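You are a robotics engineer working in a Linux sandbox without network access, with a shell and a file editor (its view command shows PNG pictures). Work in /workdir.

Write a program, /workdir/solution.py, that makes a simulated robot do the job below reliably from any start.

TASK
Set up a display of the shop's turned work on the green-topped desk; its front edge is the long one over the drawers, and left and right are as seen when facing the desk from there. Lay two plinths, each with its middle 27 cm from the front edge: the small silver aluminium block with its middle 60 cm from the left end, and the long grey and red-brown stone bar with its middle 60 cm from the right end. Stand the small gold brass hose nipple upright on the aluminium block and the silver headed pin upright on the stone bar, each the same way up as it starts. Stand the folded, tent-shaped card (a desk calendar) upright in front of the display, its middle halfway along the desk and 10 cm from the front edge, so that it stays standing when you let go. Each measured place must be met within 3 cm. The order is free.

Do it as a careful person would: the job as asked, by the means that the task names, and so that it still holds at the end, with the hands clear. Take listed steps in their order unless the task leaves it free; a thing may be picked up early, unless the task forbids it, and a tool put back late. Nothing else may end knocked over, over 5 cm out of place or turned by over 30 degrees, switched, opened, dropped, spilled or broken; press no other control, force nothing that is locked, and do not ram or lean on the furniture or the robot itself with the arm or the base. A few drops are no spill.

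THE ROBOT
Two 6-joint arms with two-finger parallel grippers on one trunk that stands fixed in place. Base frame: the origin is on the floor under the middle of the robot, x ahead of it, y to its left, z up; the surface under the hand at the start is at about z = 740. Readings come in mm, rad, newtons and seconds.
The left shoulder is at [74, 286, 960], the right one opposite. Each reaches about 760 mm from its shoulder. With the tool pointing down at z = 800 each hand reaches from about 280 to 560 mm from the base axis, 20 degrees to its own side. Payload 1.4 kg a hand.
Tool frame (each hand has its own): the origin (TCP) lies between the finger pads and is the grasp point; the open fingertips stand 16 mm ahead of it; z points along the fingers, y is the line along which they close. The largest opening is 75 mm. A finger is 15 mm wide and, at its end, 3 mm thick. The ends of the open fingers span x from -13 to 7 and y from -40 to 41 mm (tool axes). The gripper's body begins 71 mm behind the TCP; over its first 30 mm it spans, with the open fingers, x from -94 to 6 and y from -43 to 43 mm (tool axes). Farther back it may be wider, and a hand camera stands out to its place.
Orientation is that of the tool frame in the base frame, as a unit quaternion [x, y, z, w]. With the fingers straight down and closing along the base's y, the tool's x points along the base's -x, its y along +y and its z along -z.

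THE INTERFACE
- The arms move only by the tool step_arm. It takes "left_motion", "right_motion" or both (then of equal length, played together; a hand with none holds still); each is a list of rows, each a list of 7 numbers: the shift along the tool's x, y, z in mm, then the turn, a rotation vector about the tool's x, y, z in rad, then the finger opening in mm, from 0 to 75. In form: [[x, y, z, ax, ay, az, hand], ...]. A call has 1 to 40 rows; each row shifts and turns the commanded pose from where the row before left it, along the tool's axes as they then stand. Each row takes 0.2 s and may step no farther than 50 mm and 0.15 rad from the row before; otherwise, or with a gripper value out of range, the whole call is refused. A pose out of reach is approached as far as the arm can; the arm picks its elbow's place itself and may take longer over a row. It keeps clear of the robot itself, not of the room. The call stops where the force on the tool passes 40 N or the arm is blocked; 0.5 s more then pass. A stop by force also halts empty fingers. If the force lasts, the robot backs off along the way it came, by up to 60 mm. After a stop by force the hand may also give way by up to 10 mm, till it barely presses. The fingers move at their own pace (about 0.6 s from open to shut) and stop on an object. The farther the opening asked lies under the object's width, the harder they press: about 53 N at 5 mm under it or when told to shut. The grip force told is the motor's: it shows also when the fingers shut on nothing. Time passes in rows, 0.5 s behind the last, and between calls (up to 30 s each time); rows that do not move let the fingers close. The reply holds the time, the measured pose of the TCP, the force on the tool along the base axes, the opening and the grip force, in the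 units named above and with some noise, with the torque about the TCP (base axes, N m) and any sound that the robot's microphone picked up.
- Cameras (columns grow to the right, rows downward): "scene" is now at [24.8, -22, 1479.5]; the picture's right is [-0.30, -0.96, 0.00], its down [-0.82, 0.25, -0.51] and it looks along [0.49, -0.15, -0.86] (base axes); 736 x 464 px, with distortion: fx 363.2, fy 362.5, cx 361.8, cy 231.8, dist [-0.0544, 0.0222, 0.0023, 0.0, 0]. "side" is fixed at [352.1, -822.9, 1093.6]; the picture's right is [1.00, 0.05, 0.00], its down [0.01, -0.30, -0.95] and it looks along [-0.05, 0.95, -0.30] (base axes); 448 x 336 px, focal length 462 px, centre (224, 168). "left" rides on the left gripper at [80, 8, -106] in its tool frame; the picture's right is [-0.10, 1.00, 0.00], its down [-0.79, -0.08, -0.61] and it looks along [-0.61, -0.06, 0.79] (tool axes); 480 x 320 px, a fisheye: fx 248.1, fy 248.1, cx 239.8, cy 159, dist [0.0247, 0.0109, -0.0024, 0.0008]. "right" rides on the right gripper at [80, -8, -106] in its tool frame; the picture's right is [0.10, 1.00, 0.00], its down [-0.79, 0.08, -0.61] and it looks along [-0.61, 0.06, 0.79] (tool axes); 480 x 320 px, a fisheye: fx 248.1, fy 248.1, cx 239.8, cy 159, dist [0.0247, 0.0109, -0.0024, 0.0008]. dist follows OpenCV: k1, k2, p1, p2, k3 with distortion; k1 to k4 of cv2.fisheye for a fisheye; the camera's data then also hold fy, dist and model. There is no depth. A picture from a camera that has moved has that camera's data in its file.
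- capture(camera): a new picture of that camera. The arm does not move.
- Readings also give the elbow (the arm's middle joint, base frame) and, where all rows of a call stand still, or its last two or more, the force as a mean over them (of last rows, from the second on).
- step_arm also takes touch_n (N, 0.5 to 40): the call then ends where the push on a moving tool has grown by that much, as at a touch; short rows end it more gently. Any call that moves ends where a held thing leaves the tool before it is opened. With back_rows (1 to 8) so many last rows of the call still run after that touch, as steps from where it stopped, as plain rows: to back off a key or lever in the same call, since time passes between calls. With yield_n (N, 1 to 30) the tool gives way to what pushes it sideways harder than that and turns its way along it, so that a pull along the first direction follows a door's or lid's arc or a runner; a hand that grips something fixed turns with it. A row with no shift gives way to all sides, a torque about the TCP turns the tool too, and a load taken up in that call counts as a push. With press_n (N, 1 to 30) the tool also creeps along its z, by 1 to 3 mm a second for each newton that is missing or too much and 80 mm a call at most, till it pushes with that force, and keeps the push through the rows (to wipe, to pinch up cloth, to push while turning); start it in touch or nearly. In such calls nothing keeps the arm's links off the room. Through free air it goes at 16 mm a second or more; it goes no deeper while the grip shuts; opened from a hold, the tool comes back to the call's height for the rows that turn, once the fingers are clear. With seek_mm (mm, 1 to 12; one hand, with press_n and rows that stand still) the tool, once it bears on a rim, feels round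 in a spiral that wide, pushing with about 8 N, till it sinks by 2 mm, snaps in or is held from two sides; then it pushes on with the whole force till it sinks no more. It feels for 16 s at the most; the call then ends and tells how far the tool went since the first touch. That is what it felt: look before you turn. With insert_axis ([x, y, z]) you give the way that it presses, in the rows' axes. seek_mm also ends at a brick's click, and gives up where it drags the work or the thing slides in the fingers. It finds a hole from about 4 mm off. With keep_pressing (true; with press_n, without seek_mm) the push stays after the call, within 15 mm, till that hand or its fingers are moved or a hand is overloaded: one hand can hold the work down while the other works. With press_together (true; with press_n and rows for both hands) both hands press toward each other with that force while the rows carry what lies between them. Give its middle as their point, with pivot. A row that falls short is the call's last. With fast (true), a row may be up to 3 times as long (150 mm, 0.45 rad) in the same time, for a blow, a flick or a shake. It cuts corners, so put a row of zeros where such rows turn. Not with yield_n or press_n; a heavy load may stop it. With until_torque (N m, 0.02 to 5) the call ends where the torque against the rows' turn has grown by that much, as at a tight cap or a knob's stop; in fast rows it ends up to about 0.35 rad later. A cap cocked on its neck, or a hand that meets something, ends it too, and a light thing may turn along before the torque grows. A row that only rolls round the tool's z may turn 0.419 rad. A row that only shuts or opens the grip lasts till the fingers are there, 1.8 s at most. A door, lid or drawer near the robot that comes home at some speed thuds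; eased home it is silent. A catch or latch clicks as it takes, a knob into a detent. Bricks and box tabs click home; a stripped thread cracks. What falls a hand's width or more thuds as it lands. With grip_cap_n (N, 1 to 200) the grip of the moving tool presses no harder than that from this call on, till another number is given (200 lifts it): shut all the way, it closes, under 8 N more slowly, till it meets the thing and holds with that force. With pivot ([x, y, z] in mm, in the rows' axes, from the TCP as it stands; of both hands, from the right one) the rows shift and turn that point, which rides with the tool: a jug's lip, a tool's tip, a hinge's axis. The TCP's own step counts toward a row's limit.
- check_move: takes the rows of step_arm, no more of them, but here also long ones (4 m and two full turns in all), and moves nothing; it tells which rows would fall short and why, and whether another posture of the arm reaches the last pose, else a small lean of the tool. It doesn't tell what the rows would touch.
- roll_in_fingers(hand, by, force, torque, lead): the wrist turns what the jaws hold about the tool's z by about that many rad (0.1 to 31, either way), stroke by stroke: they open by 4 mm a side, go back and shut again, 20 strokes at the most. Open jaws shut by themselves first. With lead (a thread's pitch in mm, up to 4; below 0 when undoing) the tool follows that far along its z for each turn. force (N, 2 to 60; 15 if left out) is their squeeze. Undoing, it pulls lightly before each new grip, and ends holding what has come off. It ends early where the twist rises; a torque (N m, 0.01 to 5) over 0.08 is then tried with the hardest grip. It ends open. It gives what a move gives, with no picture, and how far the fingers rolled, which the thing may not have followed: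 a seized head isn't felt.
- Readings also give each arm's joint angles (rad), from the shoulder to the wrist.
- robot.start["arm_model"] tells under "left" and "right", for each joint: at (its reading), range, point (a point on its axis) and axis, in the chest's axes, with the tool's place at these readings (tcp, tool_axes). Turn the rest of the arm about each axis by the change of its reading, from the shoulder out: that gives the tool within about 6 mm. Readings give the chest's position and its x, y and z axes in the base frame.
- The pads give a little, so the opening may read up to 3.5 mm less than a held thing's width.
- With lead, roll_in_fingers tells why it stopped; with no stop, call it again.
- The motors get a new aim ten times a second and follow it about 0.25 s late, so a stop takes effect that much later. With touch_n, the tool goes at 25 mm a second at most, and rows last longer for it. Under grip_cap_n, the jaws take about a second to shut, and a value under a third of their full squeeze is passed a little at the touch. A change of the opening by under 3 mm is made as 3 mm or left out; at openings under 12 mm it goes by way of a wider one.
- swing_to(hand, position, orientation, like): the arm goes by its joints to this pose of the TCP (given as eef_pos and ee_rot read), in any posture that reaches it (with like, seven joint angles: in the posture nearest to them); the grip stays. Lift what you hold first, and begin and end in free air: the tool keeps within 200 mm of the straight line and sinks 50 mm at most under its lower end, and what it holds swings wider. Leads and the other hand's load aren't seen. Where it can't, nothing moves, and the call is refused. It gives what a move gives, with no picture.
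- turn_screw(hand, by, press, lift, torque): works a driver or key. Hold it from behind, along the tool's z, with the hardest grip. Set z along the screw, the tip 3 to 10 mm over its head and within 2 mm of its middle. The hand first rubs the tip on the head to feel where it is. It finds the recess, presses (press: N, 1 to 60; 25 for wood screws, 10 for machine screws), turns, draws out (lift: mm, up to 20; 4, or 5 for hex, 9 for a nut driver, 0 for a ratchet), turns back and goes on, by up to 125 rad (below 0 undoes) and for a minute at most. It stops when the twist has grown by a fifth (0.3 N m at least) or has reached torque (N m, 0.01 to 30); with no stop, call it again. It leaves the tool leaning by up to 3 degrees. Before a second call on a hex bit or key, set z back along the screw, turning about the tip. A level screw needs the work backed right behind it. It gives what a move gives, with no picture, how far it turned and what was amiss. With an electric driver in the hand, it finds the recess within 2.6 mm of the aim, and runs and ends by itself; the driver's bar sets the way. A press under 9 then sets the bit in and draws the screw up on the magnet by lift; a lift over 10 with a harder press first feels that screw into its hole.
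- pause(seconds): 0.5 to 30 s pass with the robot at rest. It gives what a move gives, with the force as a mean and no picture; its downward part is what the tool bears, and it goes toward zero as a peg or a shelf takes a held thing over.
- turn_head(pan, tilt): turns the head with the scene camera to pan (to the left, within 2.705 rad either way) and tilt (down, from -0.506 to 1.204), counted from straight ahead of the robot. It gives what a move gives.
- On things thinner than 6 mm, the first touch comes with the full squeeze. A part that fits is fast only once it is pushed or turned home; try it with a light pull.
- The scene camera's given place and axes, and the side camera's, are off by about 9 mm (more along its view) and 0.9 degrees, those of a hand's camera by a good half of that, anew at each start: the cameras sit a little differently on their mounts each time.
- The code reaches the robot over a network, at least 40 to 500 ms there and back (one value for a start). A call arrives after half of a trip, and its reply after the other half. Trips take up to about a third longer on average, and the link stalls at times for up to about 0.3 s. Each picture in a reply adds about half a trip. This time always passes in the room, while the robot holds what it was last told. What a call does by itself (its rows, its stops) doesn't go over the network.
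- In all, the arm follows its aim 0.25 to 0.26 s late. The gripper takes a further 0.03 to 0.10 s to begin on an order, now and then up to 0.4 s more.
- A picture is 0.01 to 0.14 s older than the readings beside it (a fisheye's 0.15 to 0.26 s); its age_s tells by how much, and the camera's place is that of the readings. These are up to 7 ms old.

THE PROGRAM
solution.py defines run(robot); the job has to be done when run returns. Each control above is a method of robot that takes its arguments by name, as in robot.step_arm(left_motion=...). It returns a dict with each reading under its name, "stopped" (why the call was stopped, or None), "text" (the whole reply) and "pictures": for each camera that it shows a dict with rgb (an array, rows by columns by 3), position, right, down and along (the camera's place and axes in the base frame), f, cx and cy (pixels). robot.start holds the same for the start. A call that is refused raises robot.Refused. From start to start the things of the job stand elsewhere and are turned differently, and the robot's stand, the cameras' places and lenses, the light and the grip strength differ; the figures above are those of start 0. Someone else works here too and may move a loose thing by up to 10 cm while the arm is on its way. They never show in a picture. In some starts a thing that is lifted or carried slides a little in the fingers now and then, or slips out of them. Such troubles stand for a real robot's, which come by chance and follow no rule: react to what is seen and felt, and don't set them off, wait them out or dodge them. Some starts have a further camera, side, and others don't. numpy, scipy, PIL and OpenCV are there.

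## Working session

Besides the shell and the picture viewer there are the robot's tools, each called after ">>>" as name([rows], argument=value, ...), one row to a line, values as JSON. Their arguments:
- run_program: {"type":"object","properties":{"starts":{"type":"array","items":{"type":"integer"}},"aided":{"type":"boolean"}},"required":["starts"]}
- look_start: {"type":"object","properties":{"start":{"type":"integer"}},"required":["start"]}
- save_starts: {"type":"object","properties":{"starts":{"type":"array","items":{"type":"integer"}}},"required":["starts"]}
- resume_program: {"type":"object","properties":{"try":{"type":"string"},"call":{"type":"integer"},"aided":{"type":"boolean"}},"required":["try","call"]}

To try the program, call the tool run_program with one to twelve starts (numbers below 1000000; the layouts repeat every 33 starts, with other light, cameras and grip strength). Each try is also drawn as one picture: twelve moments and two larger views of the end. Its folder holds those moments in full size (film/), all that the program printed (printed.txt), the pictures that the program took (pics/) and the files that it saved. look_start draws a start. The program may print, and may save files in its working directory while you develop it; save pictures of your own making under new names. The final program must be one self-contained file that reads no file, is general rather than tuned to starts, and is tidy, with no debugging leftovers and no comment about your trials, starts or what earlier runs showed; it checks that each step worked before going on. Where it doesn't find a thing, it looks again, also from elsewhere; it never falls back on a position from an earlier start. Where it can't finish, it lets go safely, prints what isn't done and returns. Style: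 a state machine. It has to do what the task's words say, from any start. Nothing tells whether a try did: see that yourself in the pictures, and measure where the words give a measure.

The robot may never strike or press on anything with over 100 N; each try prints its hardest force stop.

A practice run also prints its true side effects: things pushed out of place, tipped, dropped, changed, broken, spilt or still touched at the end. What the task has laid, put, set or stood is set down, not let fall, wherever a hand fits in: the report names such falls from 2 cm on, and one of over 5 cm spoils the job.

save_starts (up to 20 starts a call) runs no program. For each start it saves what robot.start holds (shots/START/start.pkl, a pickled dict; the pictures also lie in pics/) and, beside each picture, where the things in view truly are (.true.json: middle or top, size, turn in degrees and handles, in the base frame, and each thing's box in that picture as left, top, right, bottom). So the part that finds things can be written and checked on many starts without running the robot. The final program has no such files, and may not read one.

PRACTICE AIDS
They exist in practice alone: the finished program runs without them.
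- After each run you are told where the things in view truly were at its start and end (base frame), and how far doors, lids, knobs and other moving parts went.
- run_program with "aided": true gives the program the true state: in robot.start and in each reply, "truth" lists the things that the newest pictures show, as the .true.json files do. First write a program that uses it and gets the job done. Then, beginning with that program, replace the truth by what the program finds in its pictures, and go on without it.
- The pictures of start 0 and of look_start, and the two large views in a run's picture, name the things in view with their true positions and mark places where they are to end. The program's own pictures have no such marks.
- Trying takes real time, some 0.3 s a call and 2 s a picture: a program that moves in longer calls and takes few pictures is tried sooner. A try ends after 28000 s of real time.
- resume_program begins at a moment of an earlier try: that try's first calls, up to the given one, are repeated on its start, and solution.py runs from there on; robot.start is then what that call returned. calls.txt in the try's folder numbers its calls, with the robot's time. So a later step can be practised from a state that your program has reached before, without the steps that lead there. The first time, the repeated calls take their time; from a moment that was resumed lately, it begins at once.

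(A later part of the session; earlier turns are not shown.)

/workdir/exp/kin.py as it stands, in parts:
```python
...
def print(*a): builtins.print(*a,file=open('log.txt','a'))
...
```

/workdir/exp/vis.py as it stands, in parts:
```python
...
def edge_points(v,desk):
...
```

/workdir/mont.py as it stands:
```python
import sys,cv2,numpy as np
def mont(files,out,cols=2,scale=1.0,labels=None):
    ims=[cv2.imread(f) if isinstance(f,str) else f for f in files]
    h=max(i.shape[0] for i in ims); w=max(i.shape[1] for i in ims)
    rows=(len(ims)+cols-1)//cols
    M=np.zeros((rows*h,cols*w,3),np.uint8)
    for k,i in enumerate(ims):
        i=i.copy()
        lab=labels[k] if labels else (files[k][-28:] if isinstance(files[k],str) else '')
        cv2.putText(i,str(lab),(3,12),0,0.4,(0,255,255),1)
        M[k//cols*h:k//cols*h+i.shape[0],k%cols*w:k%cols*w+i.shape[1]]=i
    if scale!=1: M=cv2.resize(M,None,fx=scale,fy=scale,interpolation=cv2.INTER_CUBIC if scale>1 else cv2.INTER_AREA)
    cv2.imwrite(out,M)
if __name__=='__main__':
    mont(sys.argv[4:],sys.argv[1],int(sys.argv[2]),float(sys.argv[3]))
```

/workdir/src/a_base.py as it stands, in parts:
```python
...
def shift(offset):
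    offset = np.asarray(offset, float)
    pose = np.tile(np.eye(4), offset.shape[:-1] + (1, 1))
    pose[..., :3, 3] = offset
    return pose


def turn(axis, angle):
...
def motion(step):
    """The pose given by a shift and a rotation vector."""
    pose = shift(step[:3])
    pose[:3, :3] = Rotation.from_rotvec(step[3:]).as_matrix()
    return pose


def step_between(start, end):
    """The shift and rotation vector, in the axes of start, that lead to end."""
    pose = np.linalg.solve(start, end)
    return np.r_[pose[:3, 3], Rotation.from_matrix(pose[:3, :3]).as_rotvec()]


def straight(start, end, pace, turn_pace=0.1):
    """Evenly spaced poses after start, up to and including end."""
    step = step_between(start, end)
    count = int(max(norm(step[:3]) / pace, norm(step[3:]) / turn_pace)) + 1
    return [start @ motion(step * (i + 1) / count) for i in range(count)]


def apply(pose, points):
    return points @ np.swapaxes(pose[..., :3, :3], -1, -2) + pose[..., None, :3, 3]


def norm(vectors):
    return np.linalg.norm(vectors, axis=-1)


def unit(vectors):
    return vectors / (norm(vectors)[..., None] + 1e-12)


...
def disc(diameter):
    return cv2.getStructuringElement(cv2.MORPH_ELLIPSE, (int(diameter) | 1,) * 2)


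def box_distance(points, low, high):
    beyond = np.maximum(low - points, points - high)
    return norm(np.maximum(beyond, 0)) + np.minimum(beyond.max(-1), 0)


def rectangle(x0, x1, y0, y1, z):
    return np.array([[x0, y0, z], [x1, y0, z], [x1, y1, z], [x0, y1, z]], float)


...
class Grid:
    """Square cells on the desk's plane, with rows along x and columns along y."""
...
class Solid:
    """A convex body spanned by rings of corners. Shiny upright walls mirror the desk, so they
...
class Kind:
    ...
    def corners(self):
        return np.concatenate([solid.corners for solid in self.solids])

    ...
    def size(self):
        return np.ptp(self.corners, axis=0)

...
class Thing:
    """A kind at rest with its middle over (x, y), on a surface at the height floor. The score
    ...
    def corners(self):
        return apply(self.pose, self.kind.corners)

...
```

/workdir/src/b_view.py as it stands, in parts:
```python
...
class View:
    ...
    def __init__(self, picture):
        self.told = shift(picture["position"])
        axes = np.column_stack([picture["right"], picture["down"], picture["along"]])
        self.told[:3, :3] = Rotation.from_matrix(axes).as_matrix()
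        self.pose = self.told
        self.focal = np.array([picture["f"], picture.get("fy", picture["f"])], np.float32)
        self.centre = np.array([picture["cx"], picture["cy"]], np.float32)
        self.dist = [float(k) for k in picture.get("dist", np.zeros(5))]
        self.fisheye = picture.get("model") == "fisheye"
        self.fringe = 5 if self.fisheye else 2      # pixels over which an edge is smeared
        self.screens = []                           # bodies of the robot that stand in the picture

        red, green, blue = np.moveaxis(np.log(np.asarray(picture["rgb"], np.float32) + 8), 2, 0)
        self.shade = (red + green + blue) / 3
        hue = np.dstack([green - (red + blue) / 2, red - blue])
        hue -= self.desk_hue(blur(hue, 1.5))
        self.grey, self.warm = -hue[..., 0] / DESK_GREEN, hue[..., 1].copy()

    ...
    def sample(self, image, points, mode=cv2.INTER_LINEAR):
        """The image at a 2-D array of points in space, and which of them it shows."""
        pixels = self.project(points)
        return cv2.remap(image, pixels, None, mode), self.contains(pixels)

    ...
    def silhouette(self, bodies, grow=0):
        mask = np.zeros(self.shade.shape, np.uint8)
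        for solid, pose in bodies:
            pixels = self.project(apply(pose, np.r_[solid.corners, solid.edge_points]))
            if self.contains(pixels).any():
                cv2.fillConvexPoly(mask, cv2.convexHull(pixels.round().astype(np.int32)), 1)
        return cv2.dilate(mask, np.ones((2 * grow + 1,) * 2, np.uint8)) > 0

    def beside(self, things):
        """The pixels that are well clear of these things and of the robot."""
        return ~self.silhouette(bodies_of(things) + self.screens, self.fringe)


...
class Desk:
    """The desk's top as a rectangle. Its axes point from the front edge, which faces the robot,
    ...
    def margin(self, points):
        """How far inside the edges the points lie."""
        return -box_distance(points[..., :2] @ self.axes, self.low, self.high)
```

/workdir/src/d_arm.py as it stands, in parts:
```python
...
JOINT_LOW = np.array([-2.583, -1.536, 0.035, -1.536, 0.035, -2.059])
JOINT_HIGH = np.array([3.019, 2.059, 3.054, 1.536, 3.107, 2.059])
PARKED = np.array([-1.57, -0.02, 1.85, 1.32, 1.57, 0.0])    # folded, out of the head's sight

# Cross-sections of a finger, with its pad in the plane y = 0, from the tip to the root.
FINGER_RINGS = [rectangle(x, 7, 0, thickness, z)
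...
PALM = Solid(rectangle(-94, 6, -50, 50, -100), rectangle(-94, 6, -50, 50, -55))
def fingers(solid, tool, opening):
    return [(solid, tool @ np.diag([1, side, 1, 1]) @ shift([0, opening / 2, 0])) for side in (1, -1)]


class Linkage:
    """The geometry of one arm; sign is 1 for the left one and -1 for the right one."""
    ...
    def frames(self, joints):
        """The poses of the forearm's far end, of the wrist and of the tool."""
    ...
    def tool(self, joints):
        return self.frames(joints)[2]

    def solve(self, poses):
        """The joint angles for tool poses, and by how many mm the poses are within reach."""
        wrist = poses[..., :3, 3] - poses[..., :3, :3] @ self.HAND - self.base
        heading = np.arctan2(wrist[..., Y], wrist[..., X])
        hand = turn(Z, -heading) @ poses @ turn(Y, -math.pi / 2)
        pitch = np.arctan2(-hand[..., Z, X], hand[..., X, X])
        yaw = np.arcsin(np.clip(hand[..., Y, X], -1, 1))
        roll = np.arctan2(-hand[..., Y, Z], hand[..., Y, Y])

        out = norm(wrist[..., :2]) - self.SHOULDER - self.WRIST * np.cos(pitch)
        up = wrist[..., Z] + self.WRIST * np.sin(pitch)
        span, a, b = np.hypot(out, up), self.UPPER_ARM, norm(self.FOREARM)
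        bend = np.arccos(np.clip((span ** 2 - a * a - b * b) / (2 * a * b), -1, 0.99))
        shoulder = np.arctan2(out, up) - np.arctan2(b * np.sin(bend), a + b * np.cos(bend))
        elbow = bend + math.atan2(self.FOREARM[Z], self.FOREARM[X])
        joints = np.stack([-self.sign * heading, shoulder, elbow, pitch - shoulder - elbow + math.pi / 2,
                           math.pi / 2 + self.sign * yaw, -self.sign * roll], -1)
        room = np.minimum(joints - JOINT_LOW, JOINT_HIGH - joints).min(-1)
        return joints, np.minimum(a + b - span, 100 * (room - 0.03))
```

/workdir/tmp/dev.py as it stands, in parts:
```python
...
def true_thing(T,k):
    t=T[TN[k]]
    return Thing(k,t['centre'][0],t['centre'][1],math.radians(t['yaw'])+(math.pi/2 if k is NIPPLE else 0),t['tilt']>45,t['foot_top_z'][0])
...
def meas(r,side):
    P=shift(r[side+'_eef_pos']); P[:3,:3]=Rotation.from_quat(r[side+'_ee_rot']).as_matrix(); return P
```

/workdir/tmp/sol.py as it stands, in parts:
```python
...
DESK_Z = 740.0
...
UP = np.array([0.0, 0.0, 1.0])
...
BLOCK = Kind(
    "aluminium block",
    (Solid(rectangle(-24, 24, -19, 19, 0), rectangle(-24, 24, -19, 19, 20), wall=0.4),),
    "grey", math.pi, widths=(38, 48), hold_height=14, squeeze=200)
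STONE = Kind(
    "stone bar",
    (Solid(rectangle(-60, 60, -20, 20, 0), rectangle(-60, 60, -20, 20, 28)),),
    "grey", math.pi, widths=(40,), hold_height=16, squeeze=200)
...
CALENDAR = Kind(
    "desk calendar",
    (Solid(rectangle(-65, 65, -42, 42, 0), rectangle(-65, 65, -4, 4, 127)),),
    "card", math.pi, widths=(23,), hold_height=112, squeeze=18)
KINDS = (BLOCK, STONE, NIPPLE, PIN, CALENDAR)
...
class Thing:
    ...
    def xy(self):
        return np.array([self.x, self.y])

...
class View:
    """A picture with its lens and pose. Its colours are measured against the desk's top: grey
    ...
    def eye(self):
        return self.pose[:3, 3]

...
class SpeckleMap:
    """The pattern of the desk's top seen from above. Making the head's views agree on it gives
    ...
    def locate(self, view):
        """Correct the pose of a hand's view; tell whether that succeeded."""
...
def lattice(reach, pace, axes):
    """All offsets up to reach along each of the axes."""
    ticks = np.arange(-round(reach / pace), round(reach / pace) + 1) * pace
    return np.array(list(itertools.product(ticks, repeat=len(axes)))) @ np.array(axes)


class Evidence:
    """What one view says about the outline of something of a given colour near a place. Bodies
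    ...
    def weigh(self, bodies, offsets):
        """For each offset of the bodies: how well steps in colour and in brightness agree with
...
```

View /workdir/tmp/a.png

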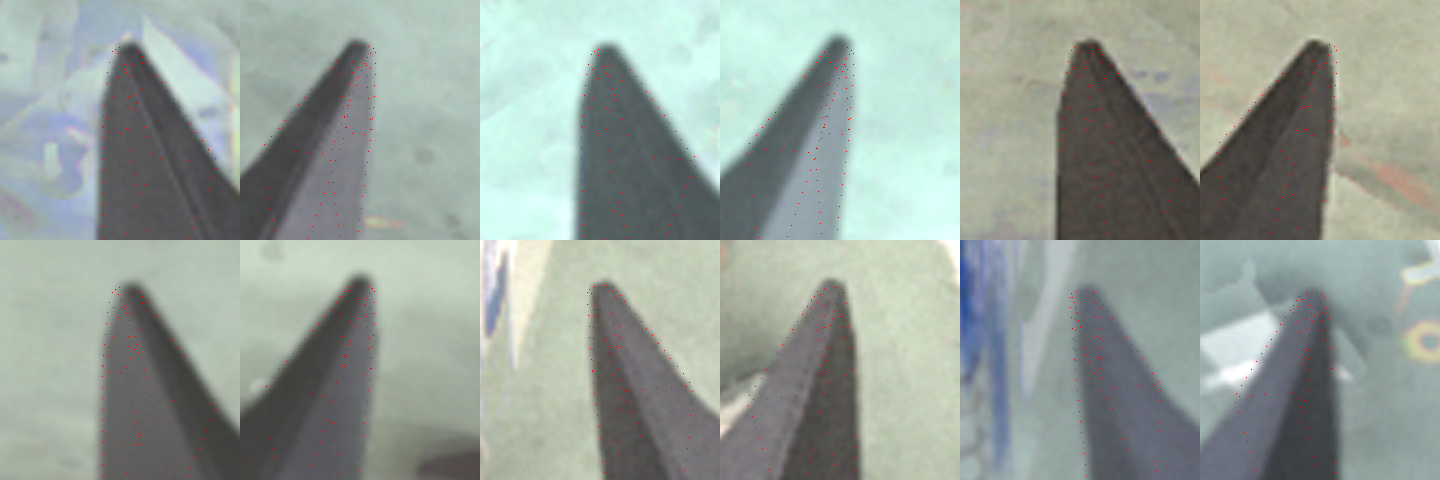

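```bash
cd /workdir; python - <<'E'
s=open('/workdir/src/d_arm.py').read()
a=s.index('# Cross-sections'); b=s.index('PALM =')
s=s[:a]+'''# A finger in the tool's frame, with its pad in the plane y = 0: roughly, and its tip exactly.
FINGER = Solid(rectangle(-3, 7, 0, 3.5, 16), rectangle(-70, 7, 0, 28, -50))
FINGERTIP = Solid(rectangle(1.5, 5, 0, 3, 16), rectangle(-6, 6, 0, 3.9, 11),
                  rectangle(-20, 5, 0, 8.4, -8), spacing=1.5)
'''+s[b:]
open('/workdir/src/d_arm.py','w').write(s)
E
cat > tmp/t.py <<'E'
from dev import *
data=[]
for f in sorted(glob.glob('runs/00[45]*/log.pkl')):
    L=pickle.load(open(f,'rb'))
    S=[l for l in L if l['tag']=='survey']; V=[View(l['pic']) for l in S]; M=SpeckleMap(V)
    for side,sg in (('left',1),('right',-1)):
        K=Linkage(sg); H=[l for l in L if l['cam']==side]
        if not H: continue
        acc=0;each=[];seq=[]
        mount=np.linalg.solve(meas(H[0]['r'],side),View(H[0]['pic']).told)
        OFF=lattice(8,1.0,(mount[:3,:3]*[1,1,2.2]).T)
        def best(sc): return np.average(OFF,axis=0,weights=np.exp((sc-sc.max())/0.015))
        for l in H:
            q=np.delete(l['r'][side+'_joint angles'],2)
            v=View(l['pic']); ok=M.locate(v); op=l['r'][side+'_opening']
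            if ok: seq.append((q,v.pose))
            if op>35:
                v.pose=mount; t0=time.time()
                sc=Evidence(v,'grey',np.zeros(3),0.5).weigh(fingers(FINGERTIP,np.eye(4),op),OFF)[0]; acc=acc+sc; each.append(best(sc)); dt=time.time()-t0
        o=best(acc/len(each))
        print(f[5:15],side,'off',o,round(acc.max()/len(each),2),'dev',np.abs(each-o).max(0),np.std(each,0),round(dt,2))
        data.append((sg,[(q,P@np.linalg.inv(mount)@shift(o)) for q,P in seq]))
pickle.dump(data,open('tmp/bias.pkl','wb'))
E
python tmp/t.py; cat > tmp/t2.py <<'E'
from dev import *
data=pickle.load(open('tmp/bias.pkl','rb'))
def cart(K,seq):
    E=[]
    for (q0,P0),(q,P) in zip(seq,seq[1:]):
        T0=K.tool(q0); T=K.tool(q); dR=np.eye(4); dR[:3,:3]=T0[:3,:3].T@P0[:3,:3]
        s=step_between(shift(P0[:3,3]-T0[:3,3])@T@dR,P); E.append((norm(s[:3]),np.degrees(norm(s[3:]))))
    return E
def joint(K,seq,sp,w,extra=None):
    E=[]; x=np.zeros(12)
    def model(q,x): return shift(x[6:9])@K.tool(q+x[:6])@motion(np.r_[0,0,0,x[9:]])
    for i,((q0,P0),(q,P)) in enumerate(zip(seq,seq[1:])):
        def res(d):
            y=d*sp
            return np.r_[d,np.concatenate([step_between(model(a,y),b)/np.array([1]*3+[.005]*3)/(0.3+w*norm(a-q0)) for a,b in seq[:i+1]])]
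        x=least_squares(res,x/sp).x*sp
        s=step_between(model(q,x),P); E.append((norm(s[:3]),np.degrees(norm(s[3:]))))
    if extra: print(np.degrees(x[:6]),x[6:9],np.degrees(x[9:]))
    return E
for name,fn in [('cart',cart)]+[(f'joint w{w}',lambda K,s,w=w:joint(K,s,np.r_[[.04]*6,[3]*3,[.01]*3],w,w==4)) for w in (1,4,100)]:
    E=np.array(sum([fn(Linkage(sg),seq) for sg,seq in data],[]))
    print(name,np.mean(E,0),np.percentile(E,90,axis=0),E.max(0))
print([round(float(norm(a[1][:3,3]-b[1][:3,3]))) for a,b in zip(data[0][1],data[0][1][1:])])
E
python tmp/t2.py
```

```text
004_start0 left off [-6.42  1.21 10.57] 0.42 dev [3.31 1.76 5.56] [1.05 0.55 1.7 ] 0.1
004_start0 right off [-1.   -1.98 -2.57] 0.43 dev [5.85 2.66 9.59] [2.21 0.97 3.47] 0.1
004_start1 left off [-1.37  1.02  1.3 ] 0.41 dev [1.98 0.84 3.21] [0.8  0.36 1.18] 0.09
004_start1 right off [-1.66  3.41  1.12] 0.4 dev [2.65 0.95 4.32] [0.87 0.38 1.81] 0.11
004_start2 left off [-1.67 -1.89  4.8 ] 0.44 dev [0.62 1.6  1.84] [0.32 0.5  0.9 ] 0.09
004_start2 right off [ 4.82 -1.54 -5.01] 0.41 dev [11.04  4.99 18.16] [3.45 1.57 5.63] 0.1
005_start7 left off [0.66 0.29 2.8 ] 0.46 dev [0.35 0.18 0.67] [0.25 0.12 0.39] 0.09
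005_start7 right off [-3.5  -0.8  -2.22] 0.46 dev [0.35 0.25 0.94] [0.22 0.1  0.65] 0.09
cart [2.62 0.99] [5.07 2.39] [9.84 3.25]
joint w1 [1.77 0.34] [3.43 0.57] [4.95 0.84]
[-1.13  0.45  0.3   1.61 -1.5   2.04] [5.34 3.5  0.07] [ 0.5   0.5  -0.24]
[ 0.67 -0.13  0.03 -0.3   1.99 -1.22] [-0.32  1.14 -0.32] [ 0.09 -0.12 -0.09]
[ 0.1   0.44 -0.23  0.79  1.98 -0.83] [ 1.61 -2.29  0.02] [-0.16  0.1   0.08]
[ 0.42  0.3  -0.04  1.03  1.8  -4.64] [ 3.67  2.23 -0.01] [ 0.19  0.06 -0.32]
[-0.45  0.58 -0.37  1.41  0.56  1.26] [3.66 1.91 0.24] [ 0.37  0.19 -0.17]
[-0.36  0.17  0.01  0.2  -0.09  1.28] [ 0.9   0.2  -0.03] [-0.05 -0.19  0.06]
[ 0.46  0.38 -0.36  0.35  1.49 -0.33] [ 0.26 -0.4   0.23] [-0.24 -0.09  0.01]
[ 0.28  0.44 -0.4   1.    1.25 -1.63] [3.31 1.01 0.68] [ 0.23 -0.09 -0.14]
joint w4 [2.17 0.37] [5.21 0.64] [7.27 1.16]
joint w100 [2.57 0.42] [6.26 0.78] [8.6  1.29]
[122, 93, 26, 203, 107, 170, 4, 143, 96, 1, 0]
```

```bash
cd /workdir; cat >> src/d_arm.py <<'E'
class Setback(Exception):
    """A step did not go as planned."""


class Arm:
    """One arm with its camera. Poses are true ones: the readings are corrected by offsets of
    the joints, which are fitted to the pictures that could be located on the desk."""

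    def __init__(self, robot, side):
        self.robot, self.side = robot, side
        self.linkage = Linkage(1 if side == "left" else -1)
        self.offsets = np.zeros(9)      # of the six joints and of the arm's base
        self.sightings = []             # joint readings, each with the camera's true pose
        self.told_mount = self.mount = None
        self.tip_scores = []
        self.read(robot.start)
        self.aim, self.asked_opening = self.joints, self.opening

    def read(self, reply):
        self.joints = np.delete(reply[f"{self.side}_joint angles"], 2)
        self.opening = reply[f"{self.side}_opening"]
        if reply.get("stopped"):
            self.aim = self.joints
            raise Setback(f"the {self.side} arm stopped: {reply['stopped']}")

    def pose_at(self, joints, offsets):
        return shift(offsets[6:]) @ self.linkage.tool(joints + offsets[:6])

    @property
    def pose(self):
        return self.pose_at(self.joints, self.offsets)

    def joints_for(self, poses):
        return self.linkage.solve(shift(-self.offsets[6:]) @ np.array(poses))[0] - self.offsets[:6]

    def drive(self, postures, pace=35, **options):
        """Go through the postures, by at most pace mm in a row."""
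        postures = np.clip(postures, JOINT_LOW + 0.01, JOINT_HIGH - 0.01)
        poses = self.linkage.tool(self.linkage.sweep([self.aim, *postures], pace))
        rows = [[*step_between(a, b).tolist(), float(self.asked_opening)] for a, b in zip(poses, poses[1:])]
        self.aim = postures[-1]
        for first in range(0, len(rows), 40):
            self.read(self.robot.step_arm(**{f"{self.side}_motion": rows[first:first + 40]}, **options))

    def follow(self, poses, pace):
        self.drive(self.joints_for(poses), pace)

    def go_to(self, pose, pace=12):
        self.follow(straight(self.pose, pose, pace), 2 * pace)

    def settle(self, pose, tolerance):
        """Aim beyond the pose until the soft joints have got there."""
        for _ in range(4):
            if norm(step_between(self.pose, pose)[:3]) < tolerance:
                return
            self.drive([self.aim + self.joints_for(pose) - self.joints])

    def set_fingers(self, opening, squeeze=200):
        self.asked_opening = opening
        self.drive([self.aim] * 3, grip_cap_n=squeeze)

    def park(self, via=()):
        via = [self.joints, *via]
        self.drive([*via[1:], folded(via[-1]), PARKED])
        pose = self.linkage.tool(PARKED)
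        self.read(self.robot.swing_to(
            hand=self.side, position=pose[:3, 3].tolist(), like=np.insert(PARKED, 2, 0).tolist(),
            orientation=Rotation.from_matrix(pose[:3, :3]).as_quat().tolist()))

    def look(self, speckles):
        """A view from the hand, placed as well as possible. It refines the arm's offsets."""
        view = View(self.robot.capture(camera=self.side)["pictures"][self.side])
        if self.mount is None:
            self.told_mount = self.mount = np.linalg.solve(self.linkage.tool(self.joints), view.told)
        if self.asked_opening > 30:
            self.fit_mount(view)
        view.pose = self.pose @ self.mount
        view.located = speckles.locate(view)
        if view.located:
            self.sightings.append((self.joints, view.pose))
            self.fit_offsets()
        tool = view.pose @ np.linalg.inv(self.mount)
        view.screens = fingers(FINGER, tool, self.opening) + [(PALM, tool)]
        return view

    def fit_mount(self, view):
        """Find from the fingertips in the picture where the camera sits on the hand."""
        view.pose = self.told_mount
        shifts = lattice(8, 1, (view.pose[:3, :3] * [1, 1, 2.2]).T)
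        evidence = Evidence(view, "grey", np.zeros(3), 0.5)
        self.tip_scores.append(evidence.weigh(fingers(FINGERTIP, np.eye(4), self.opening), shifts)[0])
        weights = np.exp(np.mean(self.tip_scores, axis=0) / 0.012 - (norm(shifts) / 9) ** 2)
        self.mount = shift(-np.average(shifts, axis=0, weights=weights)) @ self.told_mount

    def fit_offsets(self):
        """Sightings count the more the nearer their posture is to the present one."""
        joints, cameras = map(np.array, zip(*self.sightings[-16:]))
        seen = cameras @ np.linalg.inv(self.mount)
        weights = 1 / (0.6 + 2 * norm(joints - self.joints))
        weights[-1] *= 2
        spread = np.array([0.04] * 6 + [3.0] * 3)
        marks = np.r_[np.zeros((1, 3)), 100 * np.eye(3), -100 * np.eye(3)]

        def misfit(scaled):
            gaps = apply(self.pose_at(joints, scaled * spread), marks) - apply(seen, marks)
            return np.r_[scaled, (gaps * weights[:, None, None] / 2.5).ravel()]

        self.offsets = least_squares(misfit, self.offsets / spread, loss="soft_l1", f_scale=2).x * spread


E
python - <<'E'
s=open('/workdir/src/d_arm.py').read()
s=s.replace('''        return joints, np.minimum(a + b - span, 100 * (room - 0.03))
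''','''        return joints, np.minimum(a + b - span, 100 * (room - 0.03))

    def backed_off(self, poses, distance):
        """The poses drawn back and up, and tilted outward if that keeps them within reach."""
        poses = shift(distance * unit(UP - poses[..., :3, Z])) @ poses
        joints, slack = self.solve(poses)
        pivot = shift(poses[..., :3, 3]) @ turn(Z, -self.sign * joints[..., 0])
        return pivot @ turn(Y, np.clip((slack - 8) / 180, -0.2, 0)) @ np.linalg.solve(pivot, poses)

    def sweep(self, postures, pace):
        """The postures with others between them, so that the tool steps by at most pace mm."""
        path = [postures[0]]
        for start, end in zip(postures, postures[1:]):
            steps = np.diff(self.tool(np.linspace(start, end, 9)), axis=0)[:, :3]
            shifts, turns = norm(steps[..., 3]), norm(norm(steps[..., :3])) / math.sqrt(2)
            count = int(8 * max(shifts.max() / pace, turns.max() / 0.13)) + 1
            path.extend(np.linspace(start, end, count + 1)[1:])
        return np.array(path)


def folded(joints):
    """The arm drawn in, with the same heading."""
    return np.r_[joints[0], PARKED[1:]]
''')
open('/workdir/src/d_arm.py','w').write(s)
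s=open('/workdir/src/b_view.py').read()
s=s.replace("        self.pose = self.told\n","        self.pose, self.located = self.told, True\n")
open('/workdir/src/b_view.py','w').write(s)
E
cat > src/e_plan.py <<'E'
# ---------------------------------------------------------------- free space

BENCH = np.array([-110.0, -480.0, 0.0]), np.array([160.0, 480.0, 850.0])    # under the arms

# Spheres (x, y, z, radius) round a finger's pad plane and round the hand, in the tool's frame.
FINGER_SPHERES = np.array([
    [2, 1.5, 13, 3], [2, 2, 5, 4], [-7, 2, 5, 4], [2, 3, -5, 5], [-14, 3, -5, 5], [0, 6, -18, 8],
    [-13, 6, -18, 8], [-26, 6, -18, 8], [-4, 10, -35, 12], [-24, 10, -35, 12], [-44, 10, -35, 12],
    [-8, 14, -55, 17], [-40, 14, -55, 17], [-75, 14, -55, 17]])
HAND_SPHERES = np.array(
    [[x, y, -85, 22] for x in (-10, -44, -78) for y in (-26, 0, 26)]
    + [[-44, 0, z, 36] for z in (-120, -155, -190)]
    + [[87, 0, -116, 24], [55, 0, -110, 14], [22, 0, -105, 14]], float)


class Clutter:
    """Whatever else stands on the desk: the space that no view shows to be empty, over or near
    the places where the top is covered by something unknown."""

    grid = Grid((150, -850), (1050, 850), 8)
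    heights = np.arange(0, 400, 8, dtype=np.float32)

    def __init__(self, views, desk, things):
        ground = self.grid.points
        voxels = ground.reshape(-1, 1, 3) + np.outer(self.heights, UP).astype(np.float32)
        empty = unknown = False
        for view in views:
            bare = cv2.morphologyEx((view.foreign < 0.5).astype(np.uint8), cv2.MORPH_OPEN, disc(5))
            bare &= view.silhouette(desk.bodies) & view.beside([])
            empty |= view.sample(bare, voxels, cv2.INTER_NEAREST)[0].reshape(*self.grid.shape, -1) > 0
            unknown |= view.sample(view.beside(things).astype(np.uint8), ground, cv2.INTER_NEAREST)[0] > 0
        covered = unknown & ~empty[..., 0] & (desk.margin(ground) > 20)
        columns = np.logical_and.accumulate(~empty, axis=2) & ndimage.binary_opening(covered)[..., None]
        filled = (cv2.dilate(columns.astype(np.uint8), disc(7)) > 0) & ~empty
        for thing in things:
            filled[thing.distance(ground) < 20] = False
        filled[-1, :, -1] = True
        self.field = (ndimage.distance_transform_edt(~filled).astype(np.float32) - 0.5) * self.grid.cell

    def distance(self, points):
        cells = (points - [*self.grid.low, DESK_Z]) / self.grid.cell
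        return ndimage.map_coordinates(self.field, np.moveaxis(cells, -1, 0), order=1, mode="nearest")


@dataclass(frozen=True)
class Scene:
    desk: Desk
    clutter: Clutter
    things: dict

    def without(self, kind):
        return replace(self, things={k: thing for k, thing in self.things.items() if k is not kind})

    def including(self, thing):
        return replace(self, things={**self.things, thing.kind: thing})

    def others(self, kind):
        return list(self.without(kind).things.values())

    def distance(self, points, limit=70):
        """How far the points are from all but the desk's top; exact up to the limit."""
        result = np.minimum(self.clutter.distance(points), box_distance(points, *BENCH))
        for thing in self.things.values():
            low, high = thing.corners.min(0) - limit, thing.corners.max(0) + limit
            near = ((low < points) & (points < high)).all(-1)
            result[near] = np.minimum(result[near], thing.distance(points[near]))
        return result

    def clearance(self, linkage, joints, opening):
        """The room round hand and forearm in each posture; none where they touch the desk."""
        forearm, wrist, tool = linkage.frames(joints)
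        parts = [(tool, HAND_SPHERES), (wrist, np.array([[0, 0, 60, 40]])),
                 (forearm, np.array([[x, 0, 0, 45] for x in (0, -60, -120)]))]
        parts += [(pose, spheres) for spheres, pose in fingers(FINGER_SPHERES, tool, opening)]
        centres = np.concatenate([apply(pose, spheres[:, :3]) for pose, spheres in parts], axis=-2)
        radii = np.concatenate([spheres[:, 3] for _, spheres in parts])
        aloft = (centres[..., Z] - radii > DESK_Z + 1).all(-1)
        return (self.distance(centres) - radii).min(-1) * aloft

    def target(self, kind):
        """Where the task wants the middle of a thing."""
        if kind.is_turned:
            return self.things[kind.plinth].xy
        length = self.desk.length
        return self.desk.place(*{BLOCK: (270, length - 600), STONE: (270, 600), CALENDAR: (100, length / 2)}[kind])

    def is_done(self, kind):
        thing = self.things.get(kind)
        if thing is None or thing.fallen:
            return False
        if kind.is_turned:
            return self.is_done(kind.plinth) and thing.floor > DESK_Z and norm(thing.xy - self.target(kind)) < 12
        return norm(thing.xy - self.target(kind)) < 20


# ---------------------------------------------------------------- planning

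HOVER = 70                      # from a grip to the pose from which the hand comes down to it
PADS = np.array([0, 0, 7.0])    # where things are held, in the tool's frame
YAWS = np.radians(np.arange(0, 360, 15))


def risk(room):
    """The cost of having only so many mm to spare."""
    return np.where(room < 3, np.inf, (np.maximum(20 - room, 0) / 8) ** 2)


@dataclass(frozen=True)
class Grip:
    arm: Arm
    pose: np.ndarray    # of the tool, in the frame of the thing
    width: float
    opening: float
    cost: float


def grips_for(kind, arm):
    spins = YAWS if kind.is_turned else np.arange(2 * len(kind.widths)) * math.pi / len(kind.widths)
    slides = (0, -20, 20) if kind.size[X] > 100 else (0,)
    grips = []
    for (spin, width), slide, lean, gap in itertools.product(
            zip(spins, itertools.cycle(kind.widths)), slides, (0, 12, 24, 36, 46, -15, -30, -42), (26, 14)):
        pose = (shift([slide, 0, kind.hold_height]) @ turn(Z, spin)
                @ turn(Y, math.radians(180 - lean)) @ shift(-PADS))
        cost = ((lean - 5) / 40) ** 2 + abs(slide) / 40 + width / 30 + (26 - gap) / 10
        grips.append(Grip(arm, pose, width, width + gap, cost))
    return grips


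def posture_costs(scene, linkage, poses, openings):
    """The cost of having the tool at each pose; infinite where it cannot be."""
    joints, slack = linkage.solve(poses)
    costs = risk(1.5 * slack) + 0.05 * joints[..., 5] ** 2 + 0.3 * (joints[..., 4] - math.pi / 2) ** 2
    able = np.isfinite(costs)
    if able.any():
        costs[able] += risk(scene.clearance(linkage, joints[able], np.broadcast_to(openings, able.shape)[able]))
    return costs


def grip_costs(scene, things, grips):
    """For each thing and each grip of one arm, the cost of the worst pose on the way down."""
    linkage, openings = grips[0].arm.linkage, np.array([grip.opening for grip in grips])
    holds = np.array([grip.pose for grip in grips])
    costs = []
    for thing in things:
        poses = thing.pose @ holds
        worst = posture_costs(scene, linkage, poses, openings)
        able = np.isfinite(worst)
        for distance in (HOVER / 3, HOVER):
            above = posture_costs(scene, linkage, linkage.backed_off(poses[able], distance), openings[able])
            worst[able] = np.maximum(worst[able], above - 1)
        costs.append(worst)
    return np.array(costs) + [grip.cost / 2 for grip in grips]


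def final_rests(scene, kind):
    """The ways in which a thing may end, each with its cost. Square to the desk looks best."""
    floor = scene.things[kind.plinth].top if kind.is_turned else DESK_Z
    nudges = [(0, 0)] if kind.is_turned else [(0, 0), (-8, 0), (8, 0), (0, -8), (0, 8)]
    askew = {BLOCK: 0.5, STONE: 2.5, CALENDAR: 8}.get(kind, 0)
    return [(Thing(kind, *(scene.target(kind) + nudge), scene.desk.yaw + yaw, floor=floor),
             askew * abs(math.cos(yaw)) + norm(np.array(nudge)) / 10) for nudge in nudges for yaw in YAWS]


def spare_rests(scene, thing, keep_off=(), count=8):
    """Roomy places in plain sight where the thing can wait, the nearest first."""
    spots = Grid((280, -380), (560, 380), 20).points.reshape(-1, 3).astype(float)
    radius = norm(thing.kind.size[:2]) / 2
    room = np.minimum(scene.distance(spots + 10 * UP, limit=200), scene.desk.margin(spots) + 30)
    for place in keep_off:
        room = np.minimum(room, norm(spots[:, :2] - place) - 60)
    sight = scene.distance(spots[:, None] + np.outer([0.08, 0.12, 0.16], np.ones(3)) * (HEAD - spots)[:, None])
    spots = spots[(room > radius + 45) & (sight.min(1) > 25), :2]
    rests = []
    for _ in range(count):
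        if len(spots):
            spot = spots[norm(spots - thing.xy).argmin()]
            spots = spots[norm(spots - spot) > 100]
            rests += [Thing(thing.kind, *spot, yaw, fallen) for fallen in {False, thing.fallen} for yaw in YAWS[::2]]
    return rests


def way_in(scene, linkage, hover, opening):
    """The posture above the hover pose by which the folded arm best gets there, or None."""
    end = linkage.solve(hover)[0]
    ways = [end - [0, raised, -bent, bent - raised / 2, 0, 0]
            for raised, bent in ((0.2, 0.05), (0.35, 0.2), (0.45, 0.1), (0.6, 0.4), (0.1, 0), (0, 0))]
    rooms = [scene.clearance(linkage, linkage.sweep([PARKED, folded(end), way, end], 20), opening) for way in ways]
    costs = [risk(room).max() + risk(np.maximum(room / 2.5, 3)).sum() for room in rooms]
    return ways[np.argmin(costs)] if np.isfinite(min(costs)) else None


def carry_path(scene, linkage, kind, grip, start, end):
    """Tool poses that take a held thing from one pose of its own to above another, as low as
    the things between allow, or None. The stations of the path choose their height and detour."""
    shares, lifts, detours = np.linspace(0, 1, 25), np.arange(16.0, 170, 10), np.arange(-180.0, 181, 20)
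    across = unit(np.cross(UP, end[:3, 3] - start[:3, 3]))
    stations = np.array([start @ motion(step_between(start, end) * share) for share in shares])
    stations[:, Z, 3] += DESK_Z - apply(stations, kind.corners)[..., Z].min(1)
    offsets = lifts[:, None, None] * UP + detours[:, None] * across
    outline = np.concatenate([kind.corners[::3 if kind.is_turned else 1], kind.solids[0].edge_points[::5]])

    totals = []
    total = np.where(detours == 0, 0.0, np.inf) + np.zeros((len(lifts), 1))
    for index, station in enumerate(stations):
        if index:
            total = ndimage.grey_erosion(total, structure=-np.tile([0.1, 0, 0.1], (5, 1)), mode="nearest")
        poses = shift(offsets) @ station
        total = (total + posture_costs(scene, linkage, poses @ grip.pose, grip.width)
                 + risk(scene.distance(apply(poses, outline)).min(-1)) + (lifts[:, None] / 50) ** 2
                 + np.maximum(40 - scene.desk.margin(poses[..., :3, 3]), 0) / 10)
        totals.append(total)

    allowed, chosen = (detours == 0) & (lifts[:, None] > 0), []
    for total in reversed(totals):
        bends = 0.1 * (detours != chosen[-1] @ across) if chosen else 0
        i, j = np.unravel_index(np.where(allowed, total + bends, np.inf).argmin(), total.shape)
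        if not (allowed[i, j] and np.isfinite(total[i, j])):
            return None
        chosen.append(offsets[i, j])
        allowed = (abs(lifts - lifts[i]) < 25)[:, None] & (abs(detours - detours[j]) < 25)
    return shift(chosen[::-1]) @ stations @ grip.pose


@dataclass(frozen=True)
class Move:
    thing: Thing
    rest: Thing
    grip: Grip


def plan_move(scene, arms, kind, rests, relay=False):
    """The next move that brings a thing toward one of the rests, or None. With relay, it may
    be put down on the way to be gripped afresh."""
    thing, scene = scene.things[kind], scene.without(kind)
    if not rests or any(other.kind.plinth is kind and other.floor > DESK_Z for other in scene.things.values()):
        return None
    grip_sets = [grips_for(kind, arm) for arm in arms]
    stops = spare_rests(scene, thing) if relay else []
    places = [thing] + [rest for rest, _ in rests] + stops
    costs = np.hstack([grip_costs(scene, places, grips) for grips in grip_sets])
    to_go = np.array([np.inf] + [cost for _, cost in rests] + [np.inf] * len(stops))
    for _ in range(2 * relay):
        onward = (costs + (costs + to_go[:, None]).min(0)).min(1) + 4
        to_go[1:] = np.minimum(to_go, onward)[1:]
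    turns = np.array([1 - math.cos(place.yaw - thing.yaw) for place in places])
    totals = costs[0] + costs + (to_go + 0.3 * turns)[:, None]

    grips = sum(grip_sets, [])
    for _ in range(12):
        i, j = np.unravel_index(totals.argmin(), totals.shape)
        if totals[i, j] > (1e3 if relay else 8):
            break
        grip, linkage = grips[j], grips[j].arm.linkage
        hovers = [linkage.backed_off(place.pose @ grip.pose, HOVER) for place in (thing, places[i])]
        if (all(way_in(scene.including(place), linkage, hover, grip.opening) is not None
                for place, hover in zip((thing, places[i]), hovers))
                and carry_path(scene, linkage, kind, grip, thing.pose, places[i].pose) is not None):
            return Move(thing, places[i], grip)
        totals[i, j] = np.inf
        totals[:, j] += 0.5
    return None


E
cat > tmp/t.py <<'E'
from dev import *
sol.HEAD=np.array([25,0,1480.])
ims=[]
for f in sorted(glob.glob('runs/00[456]*/log.pkl')):
    L=pickle.load(open(f,'rb'))
    S=[l for l in L if l['tag']=='survey']; V=[View(l['pic']) for l in S]; M=SpeckleMap(V); D=Desk(V)
    T={k:true_thing(S[3]['T'],k) for k in KINDS}; t0=time.time()
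    C=Clutter(V,D,list(T.values())); sc=Scene(D,C,T); out=[f"{time.time()-t0:.1f}"]
    h=((C.field<0)*(C.heights+8)).max(2); im=cv2.applyColorMap((np.clip(h/400,0,1)**.6*255).astype(np.uint8),cv2.COLORMAP_JET)
    for t in T.values(): im[t.distance(C.grid.points+UP)<0]=255
    ims.append(im[::-1,::-1].copy())
    class R: start=S[0]['r']
    arms=[Arm(R,s) for s in ('left','right')]
    for k in KINDS:
        t0=time.time(); m=plan_move(sc,arms,k,final_rests(sc,k))
        if m is None: m=plan_move(sc,arms,k,final_rests(sc,k),True); out.append('RELAY')
        if m is None: out.append('NONE'); continue
        P=m.thing.pose@m.grip.pose
        out.append(f"{m.grip.arm.side[0]} lean{np.degrees(np.arcsin(-P[2,0])):.0f} yaw{np.degrees(m.rest.yaw):.0f} op{m.grip.opening} {m.rest.xy.round()} {time.time()-t0:.1f}s"); sc=sc.including(m.rest)
    print(f[5:15],' | '.join(out))
mont(ims,'tmp/a.png',4,1.7)
E
sed -i 's/return \[(solid, tool @ np.diag(\[1, side, 1, 1\]) @ shift(\[0, opening \/ 2, 0\])) for side in (1, -1)\]/outward = shift(np.multiply.outer(opening, [0, 0.5, 0]))\n    return [(solid, tool @ np.diag([1, side, 1, 1]) @ outward) for side in (1, -1)]/' src/d_arm.py; python tmp/t.py
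```

```text
004_start0 0.3 | r lean46 yaw75 op64 [575.  48.] 0.7s | r lean-15 yaw90 op66 [ 575. -150.] 0.6s | l lean24 yaw240 op42 [575.  48.] 0.3s | r lean24 yaw105 op40 [ 575. -150.] 0.4s | r lean12 yaw90 op49 [405. -51.] 0.9s
004_start1 0.3 | l lean12 yaw90 op74 [475. 100.] 0.8s | r lean0 yaw90 op66 [475. -99.] 0.8s | r lean36 yaw255 op42 [475. 100.] 0.5s | r lean-15 yaw330 op40 [475. -99.] 0.5s | l lean0 yaw90 op49 [305.   0.] 1.0s
004_start2 0.3 | l lean24 yaw90 op74 [576.  99.] 0.7s | r lean-15 yaw90 op66 [575. -98.] 0.6s | l lean36 yaw150 op42 [576.  99.] 0.3s | r lean36 yaw15 op40 [575. -98.] 0.4s | l lean0 yaw90 op49 [406.   1.] 1.0s
005_start7 0.3 | l lean0 yaw90 op64 [476. 100.] 0.7s | r lean0 yaw90 op66 [ 476. -100.] 0.9s | r lean24 yaw225 op42 [476. 100.] 0.5s | r lean0 yaw45 op40 [ 476. -100.] 0.5s | l lean0 yaw90 op49 [306.  -0.] 1.0s
006_start3 0.3 | l lean-15 yaw45 op64 [525.  49.] 0.7s | r lean0 yaw90 op66 [ 525. -149.] 0.7s | l lean24 yaw75 op42 [525.  49.] 0.4s | r lean12 yaw60 op40 [ 525. -149.] 0.5s | r lean0 yaw90 op49 [355. -50.] 1.0s
006_start4 0.3 | l lean24 yaw285 op74 [576. 100.] 0.6s | r lean36 yaw90 op66 [ 576. -100.] 0.6s | l lean24 yaw60 op42 [576. 100.] 0.4s | r lean24 yaw345 op40 [ 576. -100.] 0.4s | l lean0 yaw90 op49 [406.   0.] 1.0s
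006_start5 0.3 | l lean0 yaw270 op64 [525. 149.] 0.7s | r lean24 yaw90 op66 [526. -49.] 0.8s | l lean0 yaw210 op42 [525. 149.] 0.4s | r lean24 yaw255 op40 [526. -49.] 0.5s | l lean0 yaw270 op49 [356.  50.] 1.0s
006_start6 0.3 | l lean12 yaw270 op74 [575. 158.] 0.5s | r lean36 yaw75 op66 [576. -49.] 0.6s | l lean-15 yaw75 op42 [575. 158.] 0.3s | r lean24 yaw240 op40 [576. -49.] 0.3s | l lean0 yaw90 op49 [405.  50.] 0.9s
006_start8 0.3 | l lean0 yaw90 op64 [475.  99.] 0.8s | l lean36 yaw90 op66 [ 476. -100.] 0.9s | l lean12 yaw195 op42 [475.  99.] 0.5s | RELAY | NONE | l lean-15 yaw90 op49 [305.  -1.] 1.0s
006_start9 0.2 | l lean0 yaw90 op64 [476.  99.] 0.8s | r lean0 yaw90 op66 [476. -99.] 0.8s | l lean24 yaw120 op42 [476.  99.] 0.5s | r lean12 yaw225 op40 [476. -99.] 0.5s | l lean0 yaw90 op49 [306.   0.] 1.0s
```

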